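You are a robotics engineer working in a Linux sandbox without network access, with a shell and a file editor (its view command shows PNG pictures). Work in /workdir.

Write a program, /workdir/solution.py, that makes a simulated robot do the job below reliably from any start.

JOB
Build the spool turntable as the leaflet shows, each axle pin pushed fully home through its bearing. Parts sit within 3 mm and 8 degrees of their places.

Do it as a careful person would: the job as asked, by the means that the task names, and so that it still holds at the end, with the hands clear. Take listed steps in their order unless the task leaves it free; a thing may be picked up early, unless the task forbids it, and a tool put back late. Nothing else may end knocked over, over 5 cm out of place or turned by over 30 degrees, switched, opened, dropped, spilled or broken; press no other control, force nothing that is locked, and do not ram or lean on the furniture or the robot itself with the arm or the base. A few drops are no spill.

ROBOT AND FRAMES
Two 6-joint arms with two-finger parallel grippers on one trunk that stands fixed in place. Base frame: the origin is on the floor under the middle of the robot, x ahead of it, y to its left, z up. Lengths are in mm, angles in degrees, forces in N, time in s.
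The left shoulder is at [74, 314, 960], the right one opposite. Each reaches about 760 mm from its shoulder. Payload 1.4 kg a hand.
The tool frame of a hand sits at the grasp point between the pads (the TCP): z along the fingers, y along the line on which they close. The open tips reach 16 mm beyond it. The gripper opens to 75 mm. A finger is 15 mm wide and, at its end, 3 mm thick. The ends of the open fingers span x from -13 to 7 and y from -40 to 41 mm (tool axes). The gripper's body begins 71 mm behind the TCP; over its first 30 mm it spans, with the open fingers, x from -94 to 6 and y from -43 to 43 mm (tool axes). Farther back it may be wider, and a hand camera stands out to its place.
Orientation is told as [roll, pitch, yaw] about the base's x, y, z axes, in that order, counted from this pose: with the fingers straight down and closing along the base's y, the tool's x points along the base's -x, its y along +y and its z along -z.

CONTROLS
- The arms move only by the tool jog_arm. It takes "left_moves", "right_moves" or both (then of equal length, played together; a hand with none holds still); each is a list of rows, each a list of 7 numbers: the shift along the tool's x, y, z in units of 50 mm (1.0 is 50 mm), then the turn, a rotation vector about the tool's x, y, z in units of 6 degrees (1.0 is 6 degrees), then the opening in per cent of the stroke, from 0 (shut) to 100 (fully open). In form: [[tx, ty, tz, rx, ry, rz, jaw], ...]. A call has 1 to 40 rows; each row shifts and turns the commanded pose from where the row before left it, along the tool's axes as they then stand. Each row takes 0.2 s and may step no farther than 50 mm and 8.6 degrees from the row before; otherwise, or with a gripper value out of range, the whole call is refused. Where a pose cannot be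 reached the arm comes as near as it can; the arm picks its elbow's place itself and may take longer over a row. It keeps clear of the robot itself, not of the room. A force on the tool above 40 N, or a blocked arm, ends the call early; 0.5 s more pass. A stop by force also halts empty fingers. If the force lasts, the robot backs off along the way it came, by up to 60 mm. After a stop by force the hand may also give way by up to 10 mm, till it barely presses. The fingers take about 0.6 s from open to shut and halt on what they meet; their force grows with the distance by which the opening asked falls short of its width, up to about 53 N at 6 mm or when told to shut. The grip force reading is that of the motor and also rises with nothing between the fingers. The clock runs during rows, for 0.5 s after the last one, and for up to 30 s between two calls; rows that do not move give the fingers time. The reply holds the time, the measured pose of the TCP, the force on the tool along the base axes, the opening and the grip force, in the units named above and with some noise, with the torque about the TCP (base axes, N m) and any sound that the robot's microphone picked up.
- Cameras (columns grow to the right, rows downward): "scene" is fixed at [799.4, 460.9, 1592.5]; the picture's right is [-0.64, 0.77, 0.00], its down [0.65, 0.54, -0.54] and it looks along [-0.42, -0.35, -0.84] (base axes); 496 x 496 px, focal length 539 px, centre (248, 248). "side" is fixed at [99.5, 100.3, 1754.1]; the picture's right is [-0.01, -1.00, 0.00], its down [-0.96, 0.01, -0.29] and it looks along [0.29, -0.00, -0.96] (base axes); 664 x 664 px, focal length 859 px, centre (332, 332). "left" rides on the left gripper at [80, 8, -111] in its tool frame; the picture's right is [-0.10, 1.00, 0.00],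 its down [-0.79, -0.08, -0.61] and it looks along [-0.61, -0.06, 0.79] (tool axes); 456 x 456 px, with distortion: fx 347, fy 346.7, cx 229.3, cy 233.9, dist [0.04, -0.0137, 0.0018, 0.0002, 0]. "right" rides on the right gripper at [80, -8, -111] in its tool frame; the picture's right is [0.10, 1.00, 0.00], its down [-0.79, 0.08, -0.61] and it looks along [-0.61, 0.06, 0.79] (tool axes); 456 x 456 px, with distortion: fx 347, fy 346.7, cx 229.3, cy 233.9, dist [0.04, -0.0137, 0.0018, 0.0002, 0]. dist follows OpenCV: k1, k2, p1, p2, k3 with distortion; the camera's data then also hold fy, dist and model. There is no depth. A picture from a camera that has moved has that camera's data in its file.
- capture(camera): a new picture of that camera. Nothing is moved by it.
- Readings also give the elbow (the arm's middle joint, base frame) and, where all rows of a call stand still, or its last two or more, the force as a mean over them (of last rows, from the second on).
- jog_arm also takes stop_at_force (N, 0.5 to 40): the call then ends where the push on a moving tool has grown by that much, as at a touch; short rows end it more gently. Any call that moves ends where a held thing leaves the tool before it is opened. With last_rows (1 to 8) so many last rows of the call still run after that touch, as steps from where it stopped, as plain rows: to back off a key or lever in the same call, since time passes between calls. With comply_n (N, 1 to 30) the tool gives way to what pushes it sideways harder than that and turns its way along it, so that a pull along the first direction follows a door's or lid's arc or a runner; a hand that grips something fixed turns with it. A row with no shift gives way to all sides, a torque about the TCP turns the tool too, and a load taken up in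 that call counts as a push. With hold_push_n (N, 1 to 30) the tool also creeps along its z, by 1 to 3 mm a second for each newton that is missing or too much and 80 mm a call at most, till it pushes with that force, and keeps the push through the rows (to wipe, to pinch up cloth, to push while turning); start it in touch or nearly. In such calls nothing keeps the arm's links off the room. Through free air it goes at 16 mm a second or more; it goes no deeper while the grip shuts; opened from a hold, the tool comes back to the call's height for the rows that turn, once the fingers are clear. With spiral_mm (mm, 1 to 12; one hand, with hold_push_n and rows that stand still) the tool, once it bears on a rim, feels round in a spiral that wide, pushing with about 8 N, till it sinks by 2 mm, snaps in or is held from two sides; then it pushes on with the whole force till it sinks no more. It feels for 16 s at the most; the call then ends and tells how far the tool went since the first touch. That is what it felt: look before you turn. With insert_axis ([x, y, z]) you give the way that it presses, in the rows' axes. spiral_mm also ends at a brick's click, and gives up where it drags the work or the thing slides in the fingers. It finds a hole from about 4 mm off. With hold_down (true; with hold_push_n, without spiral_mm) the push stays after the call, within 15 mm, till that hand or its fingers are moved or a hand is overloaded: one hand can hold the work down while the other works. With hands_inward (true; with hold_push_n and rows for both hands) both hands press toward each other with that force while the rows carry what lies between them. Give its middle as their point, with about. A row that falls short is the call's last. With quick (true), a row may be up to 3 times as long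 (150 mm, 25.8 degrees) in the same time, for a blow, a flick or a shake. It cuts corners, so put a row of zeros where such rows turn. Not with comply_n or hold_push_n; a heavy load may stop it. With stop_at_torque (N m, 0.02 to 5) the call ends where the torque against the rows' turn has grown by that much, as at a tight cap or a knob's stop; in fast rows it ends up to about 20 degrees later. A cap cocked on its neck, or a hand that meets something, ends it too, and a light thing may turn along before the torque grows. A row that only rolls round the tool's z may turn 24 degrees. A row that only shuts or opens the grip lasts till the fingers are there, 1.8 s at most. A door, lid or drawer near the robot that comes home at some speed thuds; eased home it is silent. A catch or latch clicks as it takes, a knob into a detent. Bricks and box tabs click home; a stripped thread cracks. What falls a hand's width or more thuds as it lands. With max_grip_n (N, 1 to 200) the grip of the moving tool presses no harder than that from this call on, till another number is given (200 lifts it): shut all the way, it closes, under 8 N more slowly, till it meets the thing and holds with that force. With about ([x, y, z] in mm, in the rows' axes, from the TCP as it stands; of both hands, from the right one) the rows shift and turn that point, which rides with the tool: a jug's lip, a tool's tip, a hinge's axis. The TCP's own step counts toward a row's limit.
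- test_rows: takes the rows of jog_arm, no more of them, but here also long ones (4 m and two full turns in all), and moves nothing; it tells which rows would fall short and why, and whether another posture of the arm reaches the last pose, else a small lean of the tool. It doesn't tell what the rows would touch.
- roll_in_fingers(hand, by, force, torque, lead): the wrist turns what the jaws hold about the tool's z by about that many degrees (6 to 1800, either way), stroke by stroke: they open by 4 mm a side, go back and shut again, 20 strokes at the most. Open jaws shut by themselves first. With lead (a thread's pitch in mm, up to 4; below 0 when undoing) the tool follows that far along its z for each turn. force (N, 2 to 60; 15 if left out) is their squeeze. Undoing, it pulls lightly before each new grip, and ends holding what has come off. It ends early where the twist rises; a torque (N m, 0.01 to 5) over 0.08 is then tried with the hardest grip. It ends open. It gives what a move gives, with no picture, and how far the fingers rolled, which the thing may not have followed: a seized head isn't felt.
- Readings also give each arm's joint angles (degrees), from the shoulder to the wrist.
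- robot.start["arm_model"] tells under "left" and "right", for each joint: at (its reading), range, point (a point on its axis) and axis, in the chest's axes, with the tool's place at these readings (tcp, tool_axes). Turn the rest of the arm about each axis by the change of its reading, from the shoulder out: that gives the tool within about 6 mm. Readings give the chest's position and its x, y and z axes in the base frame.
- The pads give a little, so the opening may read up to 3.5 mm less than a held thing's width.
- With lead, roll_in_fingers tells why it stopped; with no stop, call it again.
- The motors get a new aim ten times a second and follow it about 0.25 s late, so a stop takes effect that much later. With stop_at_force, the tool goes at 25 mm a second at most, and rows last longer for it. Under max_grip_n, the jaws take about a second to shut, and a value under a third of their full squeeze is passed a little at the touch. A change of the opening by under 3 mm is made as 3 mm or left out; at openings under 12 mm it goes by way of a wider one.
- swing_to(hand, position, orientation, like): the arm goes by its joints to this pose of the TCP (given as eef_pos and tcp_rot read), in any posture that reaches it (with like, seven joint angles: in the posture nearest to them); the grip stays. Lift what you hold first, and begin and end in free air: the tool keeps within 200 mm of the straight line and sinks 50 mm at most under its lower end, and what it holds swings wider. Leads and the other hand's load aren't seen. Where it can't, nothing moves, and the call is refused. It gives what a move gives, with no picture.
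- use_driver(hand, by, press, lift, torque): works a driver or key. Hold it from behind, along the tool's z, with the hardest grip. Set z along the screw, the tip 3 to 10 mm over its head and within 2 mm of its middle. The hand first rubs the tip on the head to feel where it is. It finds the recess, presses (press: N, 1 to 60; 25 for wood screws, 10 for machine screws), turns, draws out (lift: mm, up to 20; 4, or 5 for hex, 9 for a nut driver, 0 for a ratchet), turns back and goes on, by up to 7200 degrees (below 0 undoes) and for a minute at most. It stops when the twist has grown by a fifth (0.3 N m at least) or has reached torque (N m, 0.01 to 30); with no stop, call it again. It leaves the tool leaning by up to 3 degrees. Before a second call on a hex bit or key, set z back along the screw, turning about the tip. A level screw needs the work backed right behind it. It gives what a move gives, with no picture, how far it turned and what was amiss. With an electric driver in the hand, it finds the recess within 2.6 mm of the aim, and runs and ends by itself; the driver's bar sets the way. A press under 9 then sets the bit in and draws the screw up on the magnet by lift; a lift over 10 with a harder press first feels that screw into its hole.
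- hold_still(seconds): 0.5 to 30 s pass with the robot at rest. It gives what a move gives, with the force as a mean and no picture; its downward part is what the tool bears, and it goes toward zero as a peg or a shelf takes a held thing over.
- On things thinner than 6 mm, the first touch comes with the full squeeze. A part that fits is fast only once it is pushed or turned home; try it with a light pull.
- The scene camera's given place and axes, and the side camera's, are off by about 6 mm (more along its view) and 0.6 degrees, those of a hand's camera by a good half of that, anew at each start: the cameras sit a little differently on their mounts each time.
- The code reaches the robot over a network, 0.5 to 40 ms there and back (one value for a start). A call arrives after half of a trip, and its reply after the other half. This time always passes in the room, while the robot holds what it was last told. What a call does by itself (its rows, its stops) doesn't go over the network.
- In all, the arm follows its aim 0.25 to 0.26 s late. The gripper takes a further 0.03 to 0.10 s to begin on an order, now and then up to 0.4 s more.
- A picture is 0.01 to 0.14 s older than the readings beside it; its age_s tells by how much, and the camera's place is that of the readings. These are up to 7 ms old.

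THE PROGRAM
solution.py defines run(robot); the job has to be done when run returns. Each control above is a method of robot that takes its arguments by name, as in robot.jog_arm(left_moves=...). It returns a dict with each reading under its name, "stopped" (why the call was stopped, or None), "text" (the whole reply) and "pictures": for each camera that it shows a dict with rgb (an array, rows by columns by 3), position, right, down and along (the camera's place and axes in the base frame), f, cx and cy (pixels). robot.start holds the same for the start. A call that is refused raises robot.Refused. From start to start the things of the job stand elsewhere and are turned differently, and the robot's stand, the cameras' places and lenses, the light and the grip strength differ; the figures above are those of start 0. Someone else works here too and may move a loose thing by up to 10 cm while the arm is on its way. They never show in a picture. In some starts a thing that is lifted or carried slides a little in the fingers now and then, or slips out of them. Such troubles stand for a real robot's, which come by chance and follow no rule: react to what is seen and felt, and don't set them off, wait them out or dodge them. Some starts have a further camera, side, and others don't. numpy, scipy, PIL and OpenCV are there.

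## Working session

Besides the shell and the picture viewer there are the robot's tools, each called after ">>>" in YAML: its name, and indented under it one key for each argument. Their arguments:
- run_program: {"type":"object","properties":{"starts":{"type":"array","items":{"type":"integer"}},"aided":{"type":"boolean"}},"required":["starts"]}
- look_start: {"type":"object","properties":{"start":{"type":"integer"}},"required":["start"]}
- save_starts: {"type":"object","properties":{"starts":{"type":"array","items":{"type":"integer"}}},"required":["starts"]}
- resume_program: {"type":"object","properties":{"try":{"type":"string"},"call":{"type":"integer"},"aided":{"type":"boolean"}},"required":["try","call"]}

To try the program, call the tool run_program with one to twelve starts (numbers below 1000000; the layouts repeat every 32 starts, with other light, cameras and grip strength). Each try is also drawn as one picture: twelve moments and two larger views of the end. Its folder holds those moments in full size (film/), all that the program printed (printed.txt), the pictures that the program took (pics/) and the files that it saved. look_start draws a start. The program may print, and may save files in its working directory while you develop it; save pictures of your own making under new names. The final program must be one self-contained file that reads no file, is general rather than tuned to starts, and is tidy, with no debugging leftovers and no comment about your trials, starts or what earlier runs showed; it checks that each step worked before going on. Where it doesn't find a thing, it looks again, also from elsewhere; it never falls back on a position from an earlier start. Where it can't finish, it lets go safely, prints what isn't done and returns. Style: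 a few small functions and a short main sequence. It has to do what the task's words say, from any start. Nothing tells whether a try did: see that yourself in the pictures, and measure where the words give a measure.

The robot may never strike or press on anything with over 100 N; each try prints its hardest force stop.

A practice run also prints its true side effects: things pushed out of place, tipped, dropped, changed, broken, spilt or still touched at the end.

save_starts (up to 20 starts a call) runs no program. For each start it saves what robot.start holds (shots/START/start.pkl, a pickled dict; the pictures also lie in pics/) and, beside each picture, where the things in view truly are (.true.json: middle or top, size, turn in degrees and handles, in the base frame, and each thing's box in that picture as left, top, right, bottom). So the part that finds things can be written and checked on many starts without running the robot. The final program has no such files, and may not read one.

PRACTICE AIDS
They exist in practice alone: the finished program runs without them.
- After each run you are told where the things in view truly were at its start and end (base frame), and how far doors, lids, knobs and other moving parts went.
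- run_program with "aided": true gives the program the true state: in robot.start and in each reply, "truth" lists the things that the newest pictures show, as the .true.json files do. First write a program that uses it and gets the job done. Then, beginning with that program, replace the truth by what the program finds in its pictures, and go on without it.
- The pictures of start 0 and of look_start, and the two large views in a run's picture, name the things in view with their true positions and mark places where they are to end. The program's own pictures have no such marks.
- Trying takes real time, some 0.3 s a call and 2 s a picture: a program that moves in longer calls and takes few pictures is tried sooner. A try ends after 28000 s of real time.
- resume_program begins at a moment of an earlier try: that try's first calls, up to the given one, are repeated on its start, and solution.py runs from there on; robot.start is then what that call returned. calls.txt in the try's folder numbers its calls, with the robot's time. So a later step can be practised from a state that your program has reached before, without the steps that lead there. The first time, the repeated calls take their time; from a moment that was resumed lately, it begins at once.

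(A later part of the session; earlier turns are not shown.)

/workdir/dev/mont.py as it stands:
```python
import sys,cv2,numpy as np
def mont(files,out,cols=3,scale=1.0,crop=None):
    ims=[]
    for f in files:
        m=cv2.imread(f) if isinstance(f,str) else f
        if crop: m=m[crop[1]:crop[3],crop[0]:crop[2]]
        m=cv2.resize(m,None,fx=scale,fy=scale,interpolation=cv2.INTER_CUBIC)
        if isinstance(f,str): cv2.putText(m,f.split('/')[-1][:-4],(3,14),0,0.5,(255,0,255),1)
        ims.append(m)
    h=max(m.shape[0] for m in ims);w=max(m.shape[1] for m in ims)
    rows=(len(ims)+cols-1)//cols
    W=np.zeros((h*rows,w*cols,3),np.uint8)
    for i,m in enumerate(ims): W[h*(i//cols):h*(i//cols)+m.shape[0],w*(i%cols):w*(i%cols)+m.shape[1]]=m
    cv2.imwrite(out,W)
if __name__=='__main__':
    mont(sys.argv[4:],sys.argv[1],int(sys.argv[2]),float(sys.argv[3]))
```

```bash
cd /workdir
cat > dev/lib1.py <<'E'
import numpy as np, cv2, pickle
from scipy.spatial.transform import Rotation as Rot
np.set_printoptions(suppress=True,linewidth=200)
R0=np.diag([-1.,1.,-1.])
def rpy2R(r): return Rot.from_euler('xyz',r,degrees=True).as_matrix()@R0
def R2rpy(R): return Rot.from_matrix(R@R0).as_euler('xyz',degrees=True)
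def frame(R,p):
    T=np.eye(4); T[:3,:3]=R; T[:3,3]=p; return T
def P(p,r): return frame(rpy2R(r),p)
def rv(R): return Rot.from_matrix(R[:3,:3]).as_rotvec()
J6=[0,1,3,4,5,6]
class Kin:
    def __init__(s,start,h):
        m=start['arm_model'][h]
        s.at=np.array(m['at'])[J6]; ax=np.array(m['axis'])[J6]; s.ax=ax/np.linalg.norm(ax,axis=1)[:,None]
        s.pt=np.array(m['point'])[J6]+[0,0,960]; s.rng=np.array(m['range'])[J6]
        s.T0=frame(Rot.from_matrix(np.array(m['tool_axes']).T).as_matrix(),np.array(m['tcp'])+[0,0,960])
    def fk(s,q,jac=False):
        T=np.eye(4); A=[];Q=[]
        for a,p,d in zip(s.ax,s.pt,np.radians(q-s.at)):
            A.append(T[:3,:3]@a);Q.append(T[:3,:3]@p+T[:3,3])
            R=cv2.Rodrigues(a*d)[0]; T=T@frame(R,p-R@p)
        T=T@s.T0
        if not jac: return T
        A=np.array(A);Q=np.array(Q)
        return T,np.vstack([np.cross(A,T[:3,3]-Q).T*np.pi/180,A.T])
    def ik(s,T,q):
        q=np.array(q,float)
        for i in range(60):
            F,J=s.fk(q,True)
            e=np.r_[T[:3,3]-F[:3,3],np.degrees(rv(T[:3,:3]@F[:3,:3].T))]
            if np.abs(e).max()<1e-3: return q
            d=np.linalg.solve(J.T@J+1e-4*np.eye(6),J.T@e); q=q+d*min(1,20/np.abs(d).max())
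            q[2]=max(q[2],3)
        return None
LOG=[]
class Bot:
    def __init__(s,robot):
        s.r=robot; s.last=robot.start; s.jaw={'left':100,'right':100}
        s.kin={h:Kin(robot.start,h) for h in s.jaw}
        s.cmd={h:s.pose(h) for h in s.jaw}
        LOG.append(('start',dict(robot.start),None))
    def pose(s,h): return P(s.last[h+'_eef_pos'],s.last[h+'_tcp_rot'])
    def q(s,h): return np.array(s.last[h+'_joint angles'])[J6]
    def note(s,tag,rep):
        if 'left_eef_pos' in rep: s.last=rep
        LOG.append((tag,dict(rep),{h:T.copy() for h,T in s.cmd.items()}))
        return rep
    def rows(s,h,T,step=30,rstep=8):
        C=s.cmd[h]; r=rv(C[:3,:3].T@T[:3,:3]); d=T[:3,3]-C[:3,3]
        n=int(max(1,np.ceil(np.linalg.norm(d)/step),np.ceil(np.degrees(np.linalg.norm(r))/rstep)))
        out=[];R=C[:3,:3]
        for i in range(n):
            out.append([float(x) for x in [*(R.T@d/n/50),*(np.degrees(r)/n/6),s.jaw[h]]])
            R=R@Rot.from_rotvec(r/n).as_matrix()
        s.cmd[h]=T.copy()
        return out
    def go(s,h,T,step=30,wait=0,quiet=False,**k):
        q=s.kin[h].ik(T,s.q(h))
        if q is None: print('UNREACHABLE',T[:3,3]); return None
        rows=s.rows(h,T,step)+[[0,0,0,0,0,0,s.jaw[h]]]*wait
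        while rows:
            rep=s.note('go',s.r.jog_arm(**{h+'_moves':rows[:40]},**k)); rows=rows[40:]
        M=s.pose(h)
        if not quiet: print(h,'go',T[:3,3].round(1),R2rpy(T[:3,:3]).round(1),'err',(M-T)[:3,3].round(1),'dq',(s.q(h)-q).round(1),rep['stopped'],rep[h+'_wrist_force'],'t',rep['clock'])
        return rep
    def cap(s,c):
        return s.note('cap',s.r.capture(camera=c))
def thing(tr,n):
    if isinstance(tr,dict): tr=tr['things']
    return [t for t in tr if t['name']==n]
E
cat > dev/e2.py <<'E'
def run(robot):
    b=Bot(robot); rng=np.random.default_rng(0)
    b.go('right',P([300,-300,960],[0,0,0]))
    for T in [P([400,150,850],[0,-10,-20]),P([560,200,850],[0,-35,0])]:
        b.go('left',T,wait=4)
        K=b.kin['left']; q0=K.ik(T,b.q('left'))
        seq=list(np.arange(0.25,3.01,0.25))+list(np.arange(2.75,-3.01,-0.25))+list(np.arange(-2.75,0.01,0.25))
        for a in seq:
            b.go('left',K.fk(q0+a*np.array([1,1,-1,1,1,1])),wait=2,quiet=True)
        for i in range(25):
            b.go('left',K.fk(q0+rng.uniform(-3,3,6)),wait=0,quiet=True)
            b.go('left',b.cmd['left'],wait=0,quiet=True)
            b.go('left',b.cmd['left'],wait=0,quiet=True)
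    pickle.dump(LOG,open('log.pkl','wb'))
E
cat dev/lib1.py dev/e2.py > solution.py
```

```text
(no output)
```

>>> run_program:
  starts: [0,1]

```text
start 0: the program ran to its end; ended at 229 s after 249 calls; force stops 0; side effects: none; picture: runs/006_start0/film.png
truly, at the start (base frame, mm): teal turntable base middle [433.0, 41.0, 748.0], turned 139.0 degrees; skate bearing middle [495.0, 321.0, 750.0], turned -142.0 degrees; yellow axle pin middle [364.0, 288.0, 745.0], turned -74.0 degrees; skate bearing middle [498.0, 275.0, 750.0], turned -143.0 degrees; yellow axle pin middle [377.0, 243.0, 745.0], turned -74.0 degrees; skate bearing middle [501.0, 229.0, 750.0], turned -143.0 degrees; yellow axle pin middle [389.0, 199.0, 745.0], turned -74.0 degrees; skate bearing middle [503.0, 186.0, 751.0], turned -87.0 degrees; orange spool platter middle [535.0, -220.0, 746.0], turned 80.0 degrees; pin board middle [376.0, 243.0, 736.0], turned -74.0 degrees; red scrap tray middle [510.0, 570.0, 741.0], turned -90.0 degrees; knurled collar middle [400.0, 750.0, 736.0], turned -90.0 degrees; blue silicone sock middle [470.0, 700.0, 744.0], turned -90.0 degrees; bearing stand middle [499.0, 253.0, 741.0], turned -87.0 degrees
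truly, at the end (base frame, mm): teal turntable base middle [433.0, 41.0, 748.0], turned 139.0 degrees; skate bearing middle [495.0, 321.0, 750.0], turned -142.0 degrees; yellow axle pin middle [364.0, 288.0, 745.0], turned -74.0 degrees; skate bearing middle [498.0, 275.0, 750.0], turned -143.0 degrees; yellow axle pin middle [377.0, 243.0, 745.0], turned -74.0 degrees; skate bearing middle [501.0, 229.0, 750.0], turned -143.0 degrees; yellow axle pin middle [389.0, 199.0, 745.0], turned -74.0 degrees; skate bearing middle [503.0, 186.0, 751.0], turned -87.0 degrees; orange spool platter middle [535.0, -220.0, 746.0], turned 80.0 degrees; bearing stand middle [499.0, 253.0, 741.0], turned -87.0 degrees; turntable leaflet middle [729.0, 235.0, 863.0], turned -90.0 degrees; pin board middle [376.0, 243.0, 736.0], turned -74.0 degrees; walnut top plate middle [895.0, 270.0, 745.0], turned 90.0 degrees; red scrap tray middle [510.0, 570.0, 741.0], turned -90.0 degrees; winder leaflet middle [731.0, -190.0, 863.0], turned 90.0 degrees; winder base middle [940.0, 10.0, 755.0], turned 90.0 degrees
right go [ 300. -300.  960.] [0. 0. 0.] err [-0.6 -0.8 -3.9] dq [-0.   0.3  0.7 -0.6  0.7  1.6] None [-0.4, 0.3, -0.8] t 2.4
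left go [400. 150. 850.] [  0. -10. -20.] err [-5.4  0.8  2. ] dq [ 0.1 -0.7  0.7  0.5 -0.4 -0.5] None [-1.8, 0.0, -0.1] t 6.7
left go [560. 200. 850.] [  0. -35.   0.] err [-6.1  0.   3.9] dq [ 0.  -1.3  1.   0.7 -0.6 -0.6] None [-2.1, 0.1, 0.6] t 118.9

start 1: the program ran to its end; ended at 236 s after 249 calls; force stops 0; side effects: none; picture: runs/006_start1/film.png
truly, at the start (base frame, mm): teal turntable base middle [486.0, -54.0, 748.0], turned -96.0 degrees; skate bearing middle [573.0, 239.0, 750.0], turned -155.0 degrees; yellow axle pin middle [443.0, 211.0, 745.0], turned -107.0 degrees; skate bearing middle [566.0, 194.0, 750.0], turned -155.0 degrees; yellow axle pin middle [429.0, 167.0, 745.0], turned -107.0 degrees; skate bearing middle [560.0, 149.0, 750.0], turned -156.0 degrees; yellow axle pin middle [416.0, 123.0, 745.0], turned -107.0 degrees; skate bearing middle [553.0, 105.0, 751.0], turned -99.0 degrees; orange spool platter middle [464.0, -256.0, 746.0], turned -81.0 degrees; blue silicone sock middle [470.0, 650.0, 744.0], turned -90.0 degrees; knurled collar middle [400.0, 700.0, 736.0], turned -90.0 degrees; red scrap tray middle [510.0, 520.0, 741.0], turned -90.0 degrees; orange cooling duct middle [560.0, 660.0, 748.0], turned -90.0 degrees; pin board middle [429.0, 167.0, 736.0], turned -107.0 degrees; bearing stand middle [563.0, 172.0, 741.0], turned -99.0 degrees
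truly, at the end (base frame, mm): teal turntable base middle [486.0, -54.0, 748.0], turned -96.0 degrees; skate bearing middle [573.0, 239.0, 750.0], turned -155.0 degrees; yellow axle pin middle [443.0, 211.0, 745.0], turned -107.0 degrees; skate bearing middle [566.0, 194.0, 750.0], turned -155.0 degrees; yellow axle pin middle [429.0, 167.0, 745.0], turned -107.0 degrees; skate bearing middle [560.0, 149.0, 750.0], turned -156.0 degrees; yellow axle pin middle [416.0, 123.0, 745.0], turned -107.0 degrees; skate bearing middle [553.0, 105.0, 751.0], turned -99.0 degrees; orange spool platter middle [464.0, -256.0, 746.0], turned -81.0 degrees; bearing stand middle [563.0, 172.0, 741.0], turned -99.0 degrees; turntable leaflet middle [729.0, 185.0, 863.0], turned -90.0 degrees; pin board middle [429.0, 167.0, 736.0], turned -107.0 degrees; red scrap tray middle [510.0, 520.0, 741.0], turned -90.0 degrees
right go [ 300. -300.  960.] [0. 0. 0.] err [ 0.4  1.6 -1.6] dq [ 0.2  1.  -0.5  0.5  0.   1.5] None [2.4, 0.8, 0.3] t 2.2
left go [400. 150. 850.] [  0. -10. -20.] err [-5.4  1.5  1.8] dq [-0.1 -1.1  1.1  0.1 -0.4 -0.4] None [-0.9, 1.2, 0.8] t 6.3
left go [560. 200. 850.] [  0. -35.   0.] err [-6.7 -2.1  2.9] dq [ 0.2 -1.1  0.8  1.  -0.7 -0.5] None [-1.7, 0.3, -0.2] t 122.3
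```

```bash
cd /workdir; cat > dev/plot.py <<'E'
import cv2,numpy as np
def plot(series,w=600,h=300,title='',pts=True):
    im=np.full((h,w,3),255,np.uint8)
    X=np.concatenate([np.asarray(s[0],float) for s in series]);Y=np.concatenate([np.asarray(s[1],float) for s in series])
    x0,x1,y0,y1=X.min(),X.max()+1e-9,Y.min(),Y.max()+1e-9
    f=lambda x,y:(int(40+(x-x0)/(x1-x0)*(w-50)),int(h-20-(y-y0)/(y1-y0)*(h-40)))
    for v in np.linspace(y0,y1,5): cv2.line(im,f(x0,v),f(x1,v),(220,220,220)); cv2.putText(im,'%.1f'%v,(0,f(x0,v)[1]),0,0.35,(0,0,0))
    for v in np.linspace(x0,x1,5): cv2.line(im,f(v,y0),f(v,y1),(220,220,220)); cv2.putText(im,'%.1f'%v,(f(v,y0)[0]-15,h-5),0,0.35,(0,0,0))
    if y0<0<y1: cv2.line(im,f(x0,0),f(x1,0),(120,120,120))
    C=[(200,0,0),(0,0,220),(0,150,0),(150,0,150),(0,150,150),(100,100,100)]
    for k,s in enumerate(series):
        p=[f(x,y) for x,y in zip(s[0],s[1])]
        if len(s)<3:
            for a,b in zip(p,p[1:]): cv2.line(im,a,b,C[k%6],1,cv2.LINE_AA)
        for a in p: cv2.circle(im,a,2,C[k%6],-1)
    cv2.putText(im,title,(50,12),0,0.45,(0,0,0))
    return im
E
cat > dev/a2.py <<'E'
import sys; sys.path.insert(0,'dev')
from lib1 import *; from plot import plot; from mont import mont
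ims=[]
for run in ['runs/006_start0','runs/006_start1']:
    L=pickle.load(open(run+'/log.pkl','rb')); K=Kin(L[0][1],'left')
    qc=[];qm=[];fe=[]
    for t,r,c in L[2:]:
        q=np.array(r['left_joint angles'])[J6]; M=P(r['left_eef_pos'],r['left_tcp_rot'])
        qc.append(K.ik(c['left'],q)); qm.append(q); fe.append((K.fk(q)-M)[:3,3])
    qc=np.array(qc);qm=np.array(qm); print('fk err',np.mean(fe,0),np.std(fe,0))
    for j in range(6):
        ims.append(plot([(qc[a:a+49,j]-qc[a,j],qm[a:a+49,j]-qc[a:a+49,j]) for a in (0,124)],330,260,f'j{j} meas-cmd vs cmd'))
    for j in range(6):
        S=[]
        for a in (49,173):
            i=np.arange(a,a+75,3); S.append((qc[i,j]-qm[i-1,j],qm[i+2,j]-qc[i,j],0))
            S.append((qc[i,j]-qm[i-1,j],qm[i,j]-qc[i,j],0))
        ims.append(plot(S,330,260,f'j{j} err vs (cmd-prev meas)'))
mont(ims,'pics/m1.png',6)
E
python3 dev/a2.py
```

```text
fk err [-0.06343215 -0.04814276 -0.05389993] [0.24578559 0.26739847 0.29431859]
fk err [-0.07995318 -0.00180487  0.04193966] [0.24711161 0.26332888 0.28987255]
```

View /workdir/pics/m1.png

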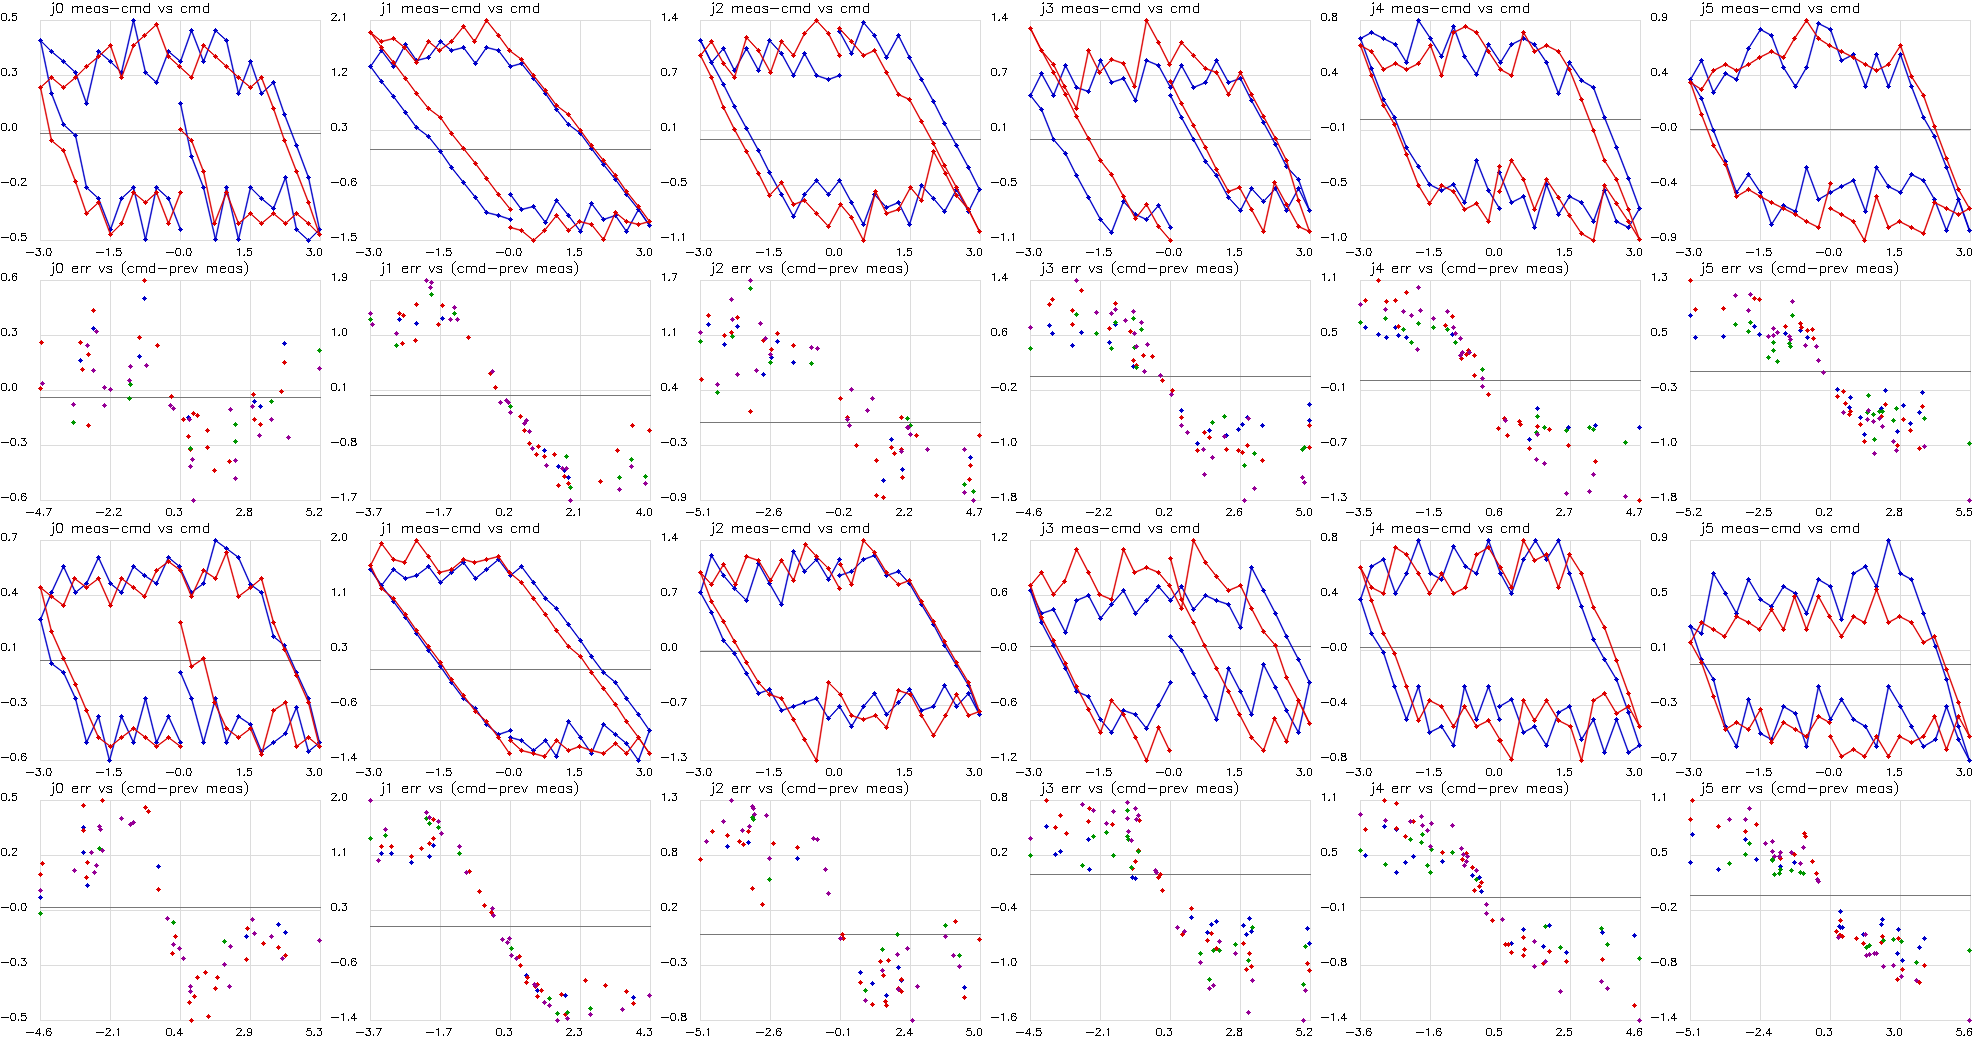

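```bash
cd /workdir
cat shots/1/pics/000_side.json; echo; cat > dev/e3.py <<'E'
def view(b,h,target,yaw,pitch,ahead,up):
    R=rpy2R([0,pitch,yaw]); d=np.array([np.cos(np.radians(yaw)),np.sin(np.radians(yaw)),0])
    cam=np.array(target)-d*ahead+[0,0,up]
    p=cam-R@[80,8 if h=='left' else -8,-111]
    if b.go(h,frame(R,p),wait=2): b.cap(h)
def run(robot):
    b=Bot(robot); tr=robot.start['truth']
    base=np.array(thing(tr,'teal turntable base')[0]['centre']); 
    pins=[np.array(t['centre']) for t in thing(tr,'yellow axle pin')]
    bs=[np.array(t['centre']) for t in thing(tr,'skate bearing')]
    plat=np.array(thing(tr,'orange spool platter')[0]['centre'])
    b.go('right',P([300,-300,960],[0,0,0]))
    if base[1]<0:
        c=robot.start['pictures']['side']; p=c['position']+c['along']*260
        print(p)
        for yaw,jaw in [(0,100),(25,100),(-65,100),(-65,20),(-65,0),(25,0)]:
            b.jaw['left']=jaw
            b.go('left',P(p+[0,0,-20],[0,0,yaw]),wait=4); b.cap('side'); b.cap('left')
        pickle.dump(LOG,open('log.pkl','wb'))
        return
    fk=lambda a: base+47*np.array([np.cos(np.radians(a)),np.sin(np.radians(a)),0])
    b.go('left',P([400,200,900],[0,-20,-40]))
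    view(b,'left',fk(112),-68,-45,100,70)
    view(b,'left',fk(112),-68,-50,75,58)
    view(b,'left',fk(112),-68,-50,170,50)
    view(b,'left',fk(112),-35,-45,80,68)
    view(b,'left',fk(112),0,-45,90,70)
    view(b,'left',fk(112),22,-45,90,70)
    view(b,'left',base,-8,-45,120,70)
    view(b,'left',base,-8,-10,70,150)
    view(b,'left',base,-8,10,20,180)
    view(b,'left',fk(112),-30,10,10,180)
    b.go('left',P([400,200,900],[0,-20,-20]))
    view(b,'left',bs[2],-40,-45,90,65)
    view(b,'left',bs[3],0,-45,80,60)
    view(b,'left',bs[1],3,-45,80,60)
    view(b,'left',bs[0],-80,-40,80,75)
    view(b,'left',pins[0],-74,-45,80,60)
    view(b,'left',pins[1],0,-20,50,105)
    b.go('left',P([300,400,950],[0,0,0]))
    view(b,'right',plat,0,-45,150,75)
    view(b,'right',plat,0,-10,80,165)
    b.go('right',P([400,-200,880],[0,-20,40]))
    view(b,'right',fk(232),52,-50,75,58)
    view(b,'right',fk(232),52,-50,150,50)
    view(b,'right',fk(232),90,-45,90,70)
    b.go('right',P([400,-100,880],[0,-20,40]))
    b.jaw['right']=60
    b.go('right',P(base+[0,0,70],[0,-15,50]),wait=2); b.cap('right')
    b.go('right',P(base+[0,0,16],[0,-15,50]),wait=2); b.cap('right')
    b.jaw['right']=0
    r=b.go('right',b.cmd['right'],wait=6,max_grip_n=20); b.cap('right'); print(r['text'])
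    r=b.go('right',P(base+[0,0,40],[0,-15,50]),wait=2); b.cap('right'); print(r['text'])
    b.go('right',P(base+[-50,-70,40],[0,-15,0]),wait=2); b.cap('right')
    b.go('right',P(base+[-50,-70,14],[0,-15,0]),wait=2); b.cap('right')
    b.jaw['right']=60
    b.go('right',b.cmd['right'],wait=4)
    b.go('right',P(base+[-50,-70,100],[0,-15,0]),wait=2); b.cap('right')
    pickle.dump(LOG,open('log.pkl','wb'))
E
cat dev/lib1.py dev/e3.py > solution.py
```

```text
{"position": [152.0, 961.7, 1074.3], "right": [-0.9469, -0.3215, 0.0], "down": [-0.0608, 0.179, -0.982], "along": [0.3157, -0.9298, -0.189], "f": 815.8, "cx": 332.0, "cy": 332.0, "age_s": 0.054}
```

>>> run_program:
  starts: [0,1]
  aided: true

```text
start 0: the program ran to its end; ended at 69 s after 59 calls; force stops 0; side effects: none; picture: runs/007_start0/film.png
truly, at the start (base frame, mm): teal turntable base middle [433.0, 41.0, 748.0], turned 139.0 degrees; skate bearing middle [495.0, 321.0, 750.0], turned -142.0 degrees; yellow axle pin middle [364.0, 288.0, 745.0], turned -74.0 degrees; skate bearing middle [498.0, 275.0, 750.0], turned -143.0 degrees; yellow axle pin middle [377.0, 243.0, 745.0], turned -74.0 degrees; skate bearing middle [501.0, 229.0, 750.0], turned -143.0 degrees; yellow axle pin middle [389.0, 199.0, 745.0], turned -74.0 degrees; skate bearing middle [503.0, 186.0, 751.0], turned -87.0 degrees; orange spool platter middle [535.0, -220.0, 746.0], turned 80.0 degrees; pin board middle [376.0, 243.0, 736.0], turned -74.0 degrees; red scrap tray middle [510.0, 570.0, 741.0], turned -90.0 degrees; knurled collar middle [400.0, 750.0, 736.0], turned -90.0 degrees; blue silicone sock middle [470.0, 700.0, 744.0], turned -90.0 degrees; bearing stand middle [499.0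, 253.0, 741.0], turned -87.0 degrees
truly, at the end (base frame, mm): teal turntable base middle [392.0, -33.0, 748.0], turned 91.0 degrees; skate bearing middle [495.0, 321.0, 750.0], turned 42.0 degrees; yellow axle pin middle [364.0, 288.0, 745.0], turned -74.0 degrees; skate bearing middle [497.0, 275.0, 750.0], turned -166.0 degrees; yellow axle pin middle [377.0, 243.0, 745.0], turned -74.0 degrees; skate bearing middle [500.0, 229.0, 750.0], turned 141.0 degrees; yellow axle pin middle [389.0, 199.0, 745.0], turned -74.0 degrees; skate bearing middle [503.0, 185.0, 751.0], turned -87.0 degrees; orange spool platter middle [454.0, -200.0, 746.0], turned 80.0 degrees; pin board middle [376.0, 243.0, 736.0], turned -74.0 degrees; bearing stand middle [499.0, 253.0, 741.0], turned -87.0 degrees; red scrap tray middle [510.0, 570.0, 741.0], turned -90.0 degrees; winder leaflet middle [731.0, -190.0, 863.0], turned 90.0 degrees; turntable leaflet middle [729.0, 235.0, 863.0], turned -90.0 degrees
2.9 9.5] dq [-0.  -0.6 -1.1  1.1 -0.3 -0.4] None [0.3, 0.5, 0.2] t 56.3
right go [433.  41. 764.] [  0. -15.  50.] err [2.3 3.1 7.5] dq [-0.  -0.6 -0.7  0.4 -0.3 -0.4] None [-2.1, -2.2, 1.4] t 60.4
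clock: 60.4
left_eef_pos: [299.9, 399.0, 943.6]
left_tcp_rot: [-0.3, 0.7, 0.2]
left_wrist_force: [0.5, -0.1, -0.1]
left_mean force: [0.04, -0.04, -0.61]
left_moment: [-0.05, -0.04, 0.02]
left_gripper_width: 74.9
left_gripper_force: 0.1
left_joint angles: [-19.3, 7.5, 0.0, 104.9, 68.3, 89.9, -19.1]
left_elbow: [111.0, 318.0, 1222.0]
right_eef_pos: [435.3, 44.1, 771.5]
right_tcp_rot: [0.2, -15.8, 50.4]
right_wrist_force: [-2.1, -2.2, 1.4]
right_mean force: [-0.47, -0.11, 1.05]
right_moment: [0.02, -0.02, 0.03]
right_gripper_width: 15.2
right_gripper_force: 15.8
right_joint angles: [42.4, 59.3, 0.0, 62.9, 42.1, 87.7, -7.7]
right_elbow: [242.1, -132.8, 1095.1]
right joints allow a turn about the tool's z of: [130.0, -110.0]
chest position: [-0.0, -0.0, 960.0]
chest axes: [[1.0, 0.0, 0.0], [0.0, 1.0, 0.0], [0.0, 0.0, 1.0]]
right go [433.  41. 788.] [  0. -15.  50.] err [ -3.5  -2.4 -12.5] dq [-0.   1.4  0.1 -0.2 -0.4 -0.4] None [0.0, 0.2, -1.5] t 62.0
clock: 62.0
left_eef_pos: [300.0, 399.0, 943.7]
left_tcp_rot: [-0.3, 0.7, 0.2]
left_wrist_force: [-0.5, 0.0, -0.7]
left_mean force: [0.14, -0.01, -0.51]
left_moment: [0.04, -0.07, 0.03]
left_gripper_width: 74.9
left_gripper_force: 0.1
left_joint angles: [-19.3, 7.5, 0.0, 104.9, 68.3, 89.9, -19.1]
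left_elbow: [111.0, 318.0, 1222.0]
right_eef_pos: [429.5, 38.6, 775.5]
right_tcp_rot: [0.5, -13.7, 50.3]
right_wrist_force: [0.0, 0.2, -1.5]
right_mean force: [-0.58, -0.45, -1.22]
right_moment: [0.03, -0.04, 0.01]
right_gripper_width: 15.2
right_gripper_force: 15.2
right_joint angles: [42.4, 59.2, 0.0, 62.1, 45.2, 87.6, -7.7]
right_elbow: [242.0, -134.1, 1094.9]
right joints allow a turn about the tool's z of: [130.0, -110.0]
chest position: [-0.0, -0.0, 960.0]
chest axes: [[1.0, 0.0, 0.0], [0.0, 1.0, 0.0], [0.0, 0.0, 1.0]]
right go [383. -29. 788.] [  0. -15.   0.] err [ -5.7   0.6 -11.4] dq [ 0.3  2.  -0.8  0.6 -0.8 -0.7] None [1.4, 1.1, -2.1] t 64.6
right go [383. -29. 762.] [  0. -15.   0.] err [0.4 5.9 9. ] dq [ 0.3 -0.8 -0.9  1.  -0.8 -0.6] None [-1.1, -0.4, 0.6] t 65.7
right go [383. -29. 762.] [  0. -15.   0.] err [1.2 6.2 8.7] dq [ 0.3 -0.8 -0.9  0.7 -0.8 -0.6] None [-0.1, -0.1, 0.4] t 67.4
right go [383. -29. 848.] [  0. -15.   0.] err [-3.4  1.7 -8. ] dq [ 0.2  0.8  0.5 -0.9 -0.8 -0.6] None [-0.3, 0.3, -1.0] t 68.9

start 1: the program ran to its end; ended at 9 s after 16 calls; force stops 0; side effects: none; picture: runs/007_start1/film.png
truly, at the start (base frame, mm): teal turntable base middle [486.0, -54.0, 748.0], turned -96.0 degrees; skate bearing middle [573.0, 239.0, 750.0], turned -155.0 degrees; yellow axle pin middle [443.0, 211.0, 745.0], turned -107.0 degrees; skate bearing middle [566.0, 194.0, 750.0], turned -155.0 degrees; yellow axle pin middle [429.0, 167.0, 745.0], turned -107.0 degrees; skate bearing middle [560.0, 149.0, 750.0], turned -156.0 degrees; yellow axle pin middle [416.0, 123.0, 745.0], turned -107.0 degrees; skate bearing middle [553.0, 105.0, 751.0], turned -99.0 degrees; orange spool platter middle [464.0, -256.0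, 746.0], turned -81.0 degrees; blue silicone sock middle [470.0, 650.0, 744.0], turned -90.0 degrees; knurled collar middle [400.0, 700.0, 736.0], turned -90.0 degrees; red scrap tray middle [510.0, 520.0, 741.0], turned -90.0 degrees; orange cooling duct middle [560.0, 660.0, 748.0], turned -90.0 degrees; pin board middle [429.0, 167.0, 736.0], turned -107.0 degrees; bearing stand middle [563.0, 172.0, 741.0], turned -99.0 degrees
truly, at the end (base frame, mm): teal turntable base middle [486.0, -54.0, 748.0], turned -96.0 degrees; skate bearing middle [573.0, 239.0, 750.0], turned -155.0 degrees; yellow axle pin middle [443.0, 211.0, 745.0], turned -107.0 degrees; skate bearing middle [566.0, 194.0, 750.0], turned -155.0 degrees; yellow axle pin middle [429.0, 167.0, 745.0], turned -107.0 degrees; skate bearing middle [560.0, 149.0, 750.0], turned -156.0 degrees; yellow axle pin middle [416.0, 123.0, 745.0], turned -107.0 degrees; skate bearing middle [553.0, 105.0, 751.0], turned -99.0 degrees; orange spool platter middle [464.0, -256.0, 746.0], turned -81.0 degrees; knurled collar middle [400.0, 700.0, 736.0], turned -90.0 degrees; blue silicone sock middle [470.0, 650.0, 744.0], turned -90.0 degrees; orange cooling duct middle [560.0, 660.0, 748.0], turned -90.0 degrees; red scrap tray middle [510.0, 520.0, 741.0], turned -90.0 degrees
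right go [ 300. -300.  960.] [0. 0. 0.] err [ 0.4  1.6 -1.6] dq [ 0.2  1.  -0.5  0.5  0.   1.5] None [2.4, 0.8, 0.3] t 2.2
[ 234.082  719.952 1025.16 ]
UNREACHABLE [ 234.082  719.952 1005.16 ]
UNREACHABLE [ 234.082  719.952 1005.16 ]
left go [ 234.1  720.  1005.2] [  0.   0. -65.] err [ 11.2 -31.7  -6.8] dq [ 4.2 -7.4 13.9 -7.9  0.2 16.6] None [-0.3, -0.9, 0.2] t 4.5
left go [ 234.1  720.  1005.2] [  0.   0. -65.] err [ 11.2 -32.   -7.3] dq [ 4.1 -7.3 13.8 -7.6  0.2 15.3] None [-1.7, -2.1, -0.6] t 6.5
left go [ 234.1  720.  1005.2] [  0.   0. -65.] err [ 11.3 -31.9  -7.2] dq [ 4.2 -7.3 13.8 -7.6  0.3 15.3] None [-1.0, -2.1, -0.7] t 8.5
UNREACHABLE [ 234.082  719.952 1005.16 ]
```

```bash
cd /workdir; F=$(ls runs/007_start0/pics/*.png | grep -v 000_); echo $F | wc -w; python3 dev/mont.py pics/m1.png 3 1.45 $(echo "$F" | head -6);  python3 dev/mont.py pics/m2.png 4 1.1 $(echo "$F" | tail -n +7 | head -12); python3 dev/mont.py pics/m3.png 5 0.87 $(echo "$F" | tail -n +19); grep -c UNREACH runs/007_start0/printed.txt
```

```text
26
2
```

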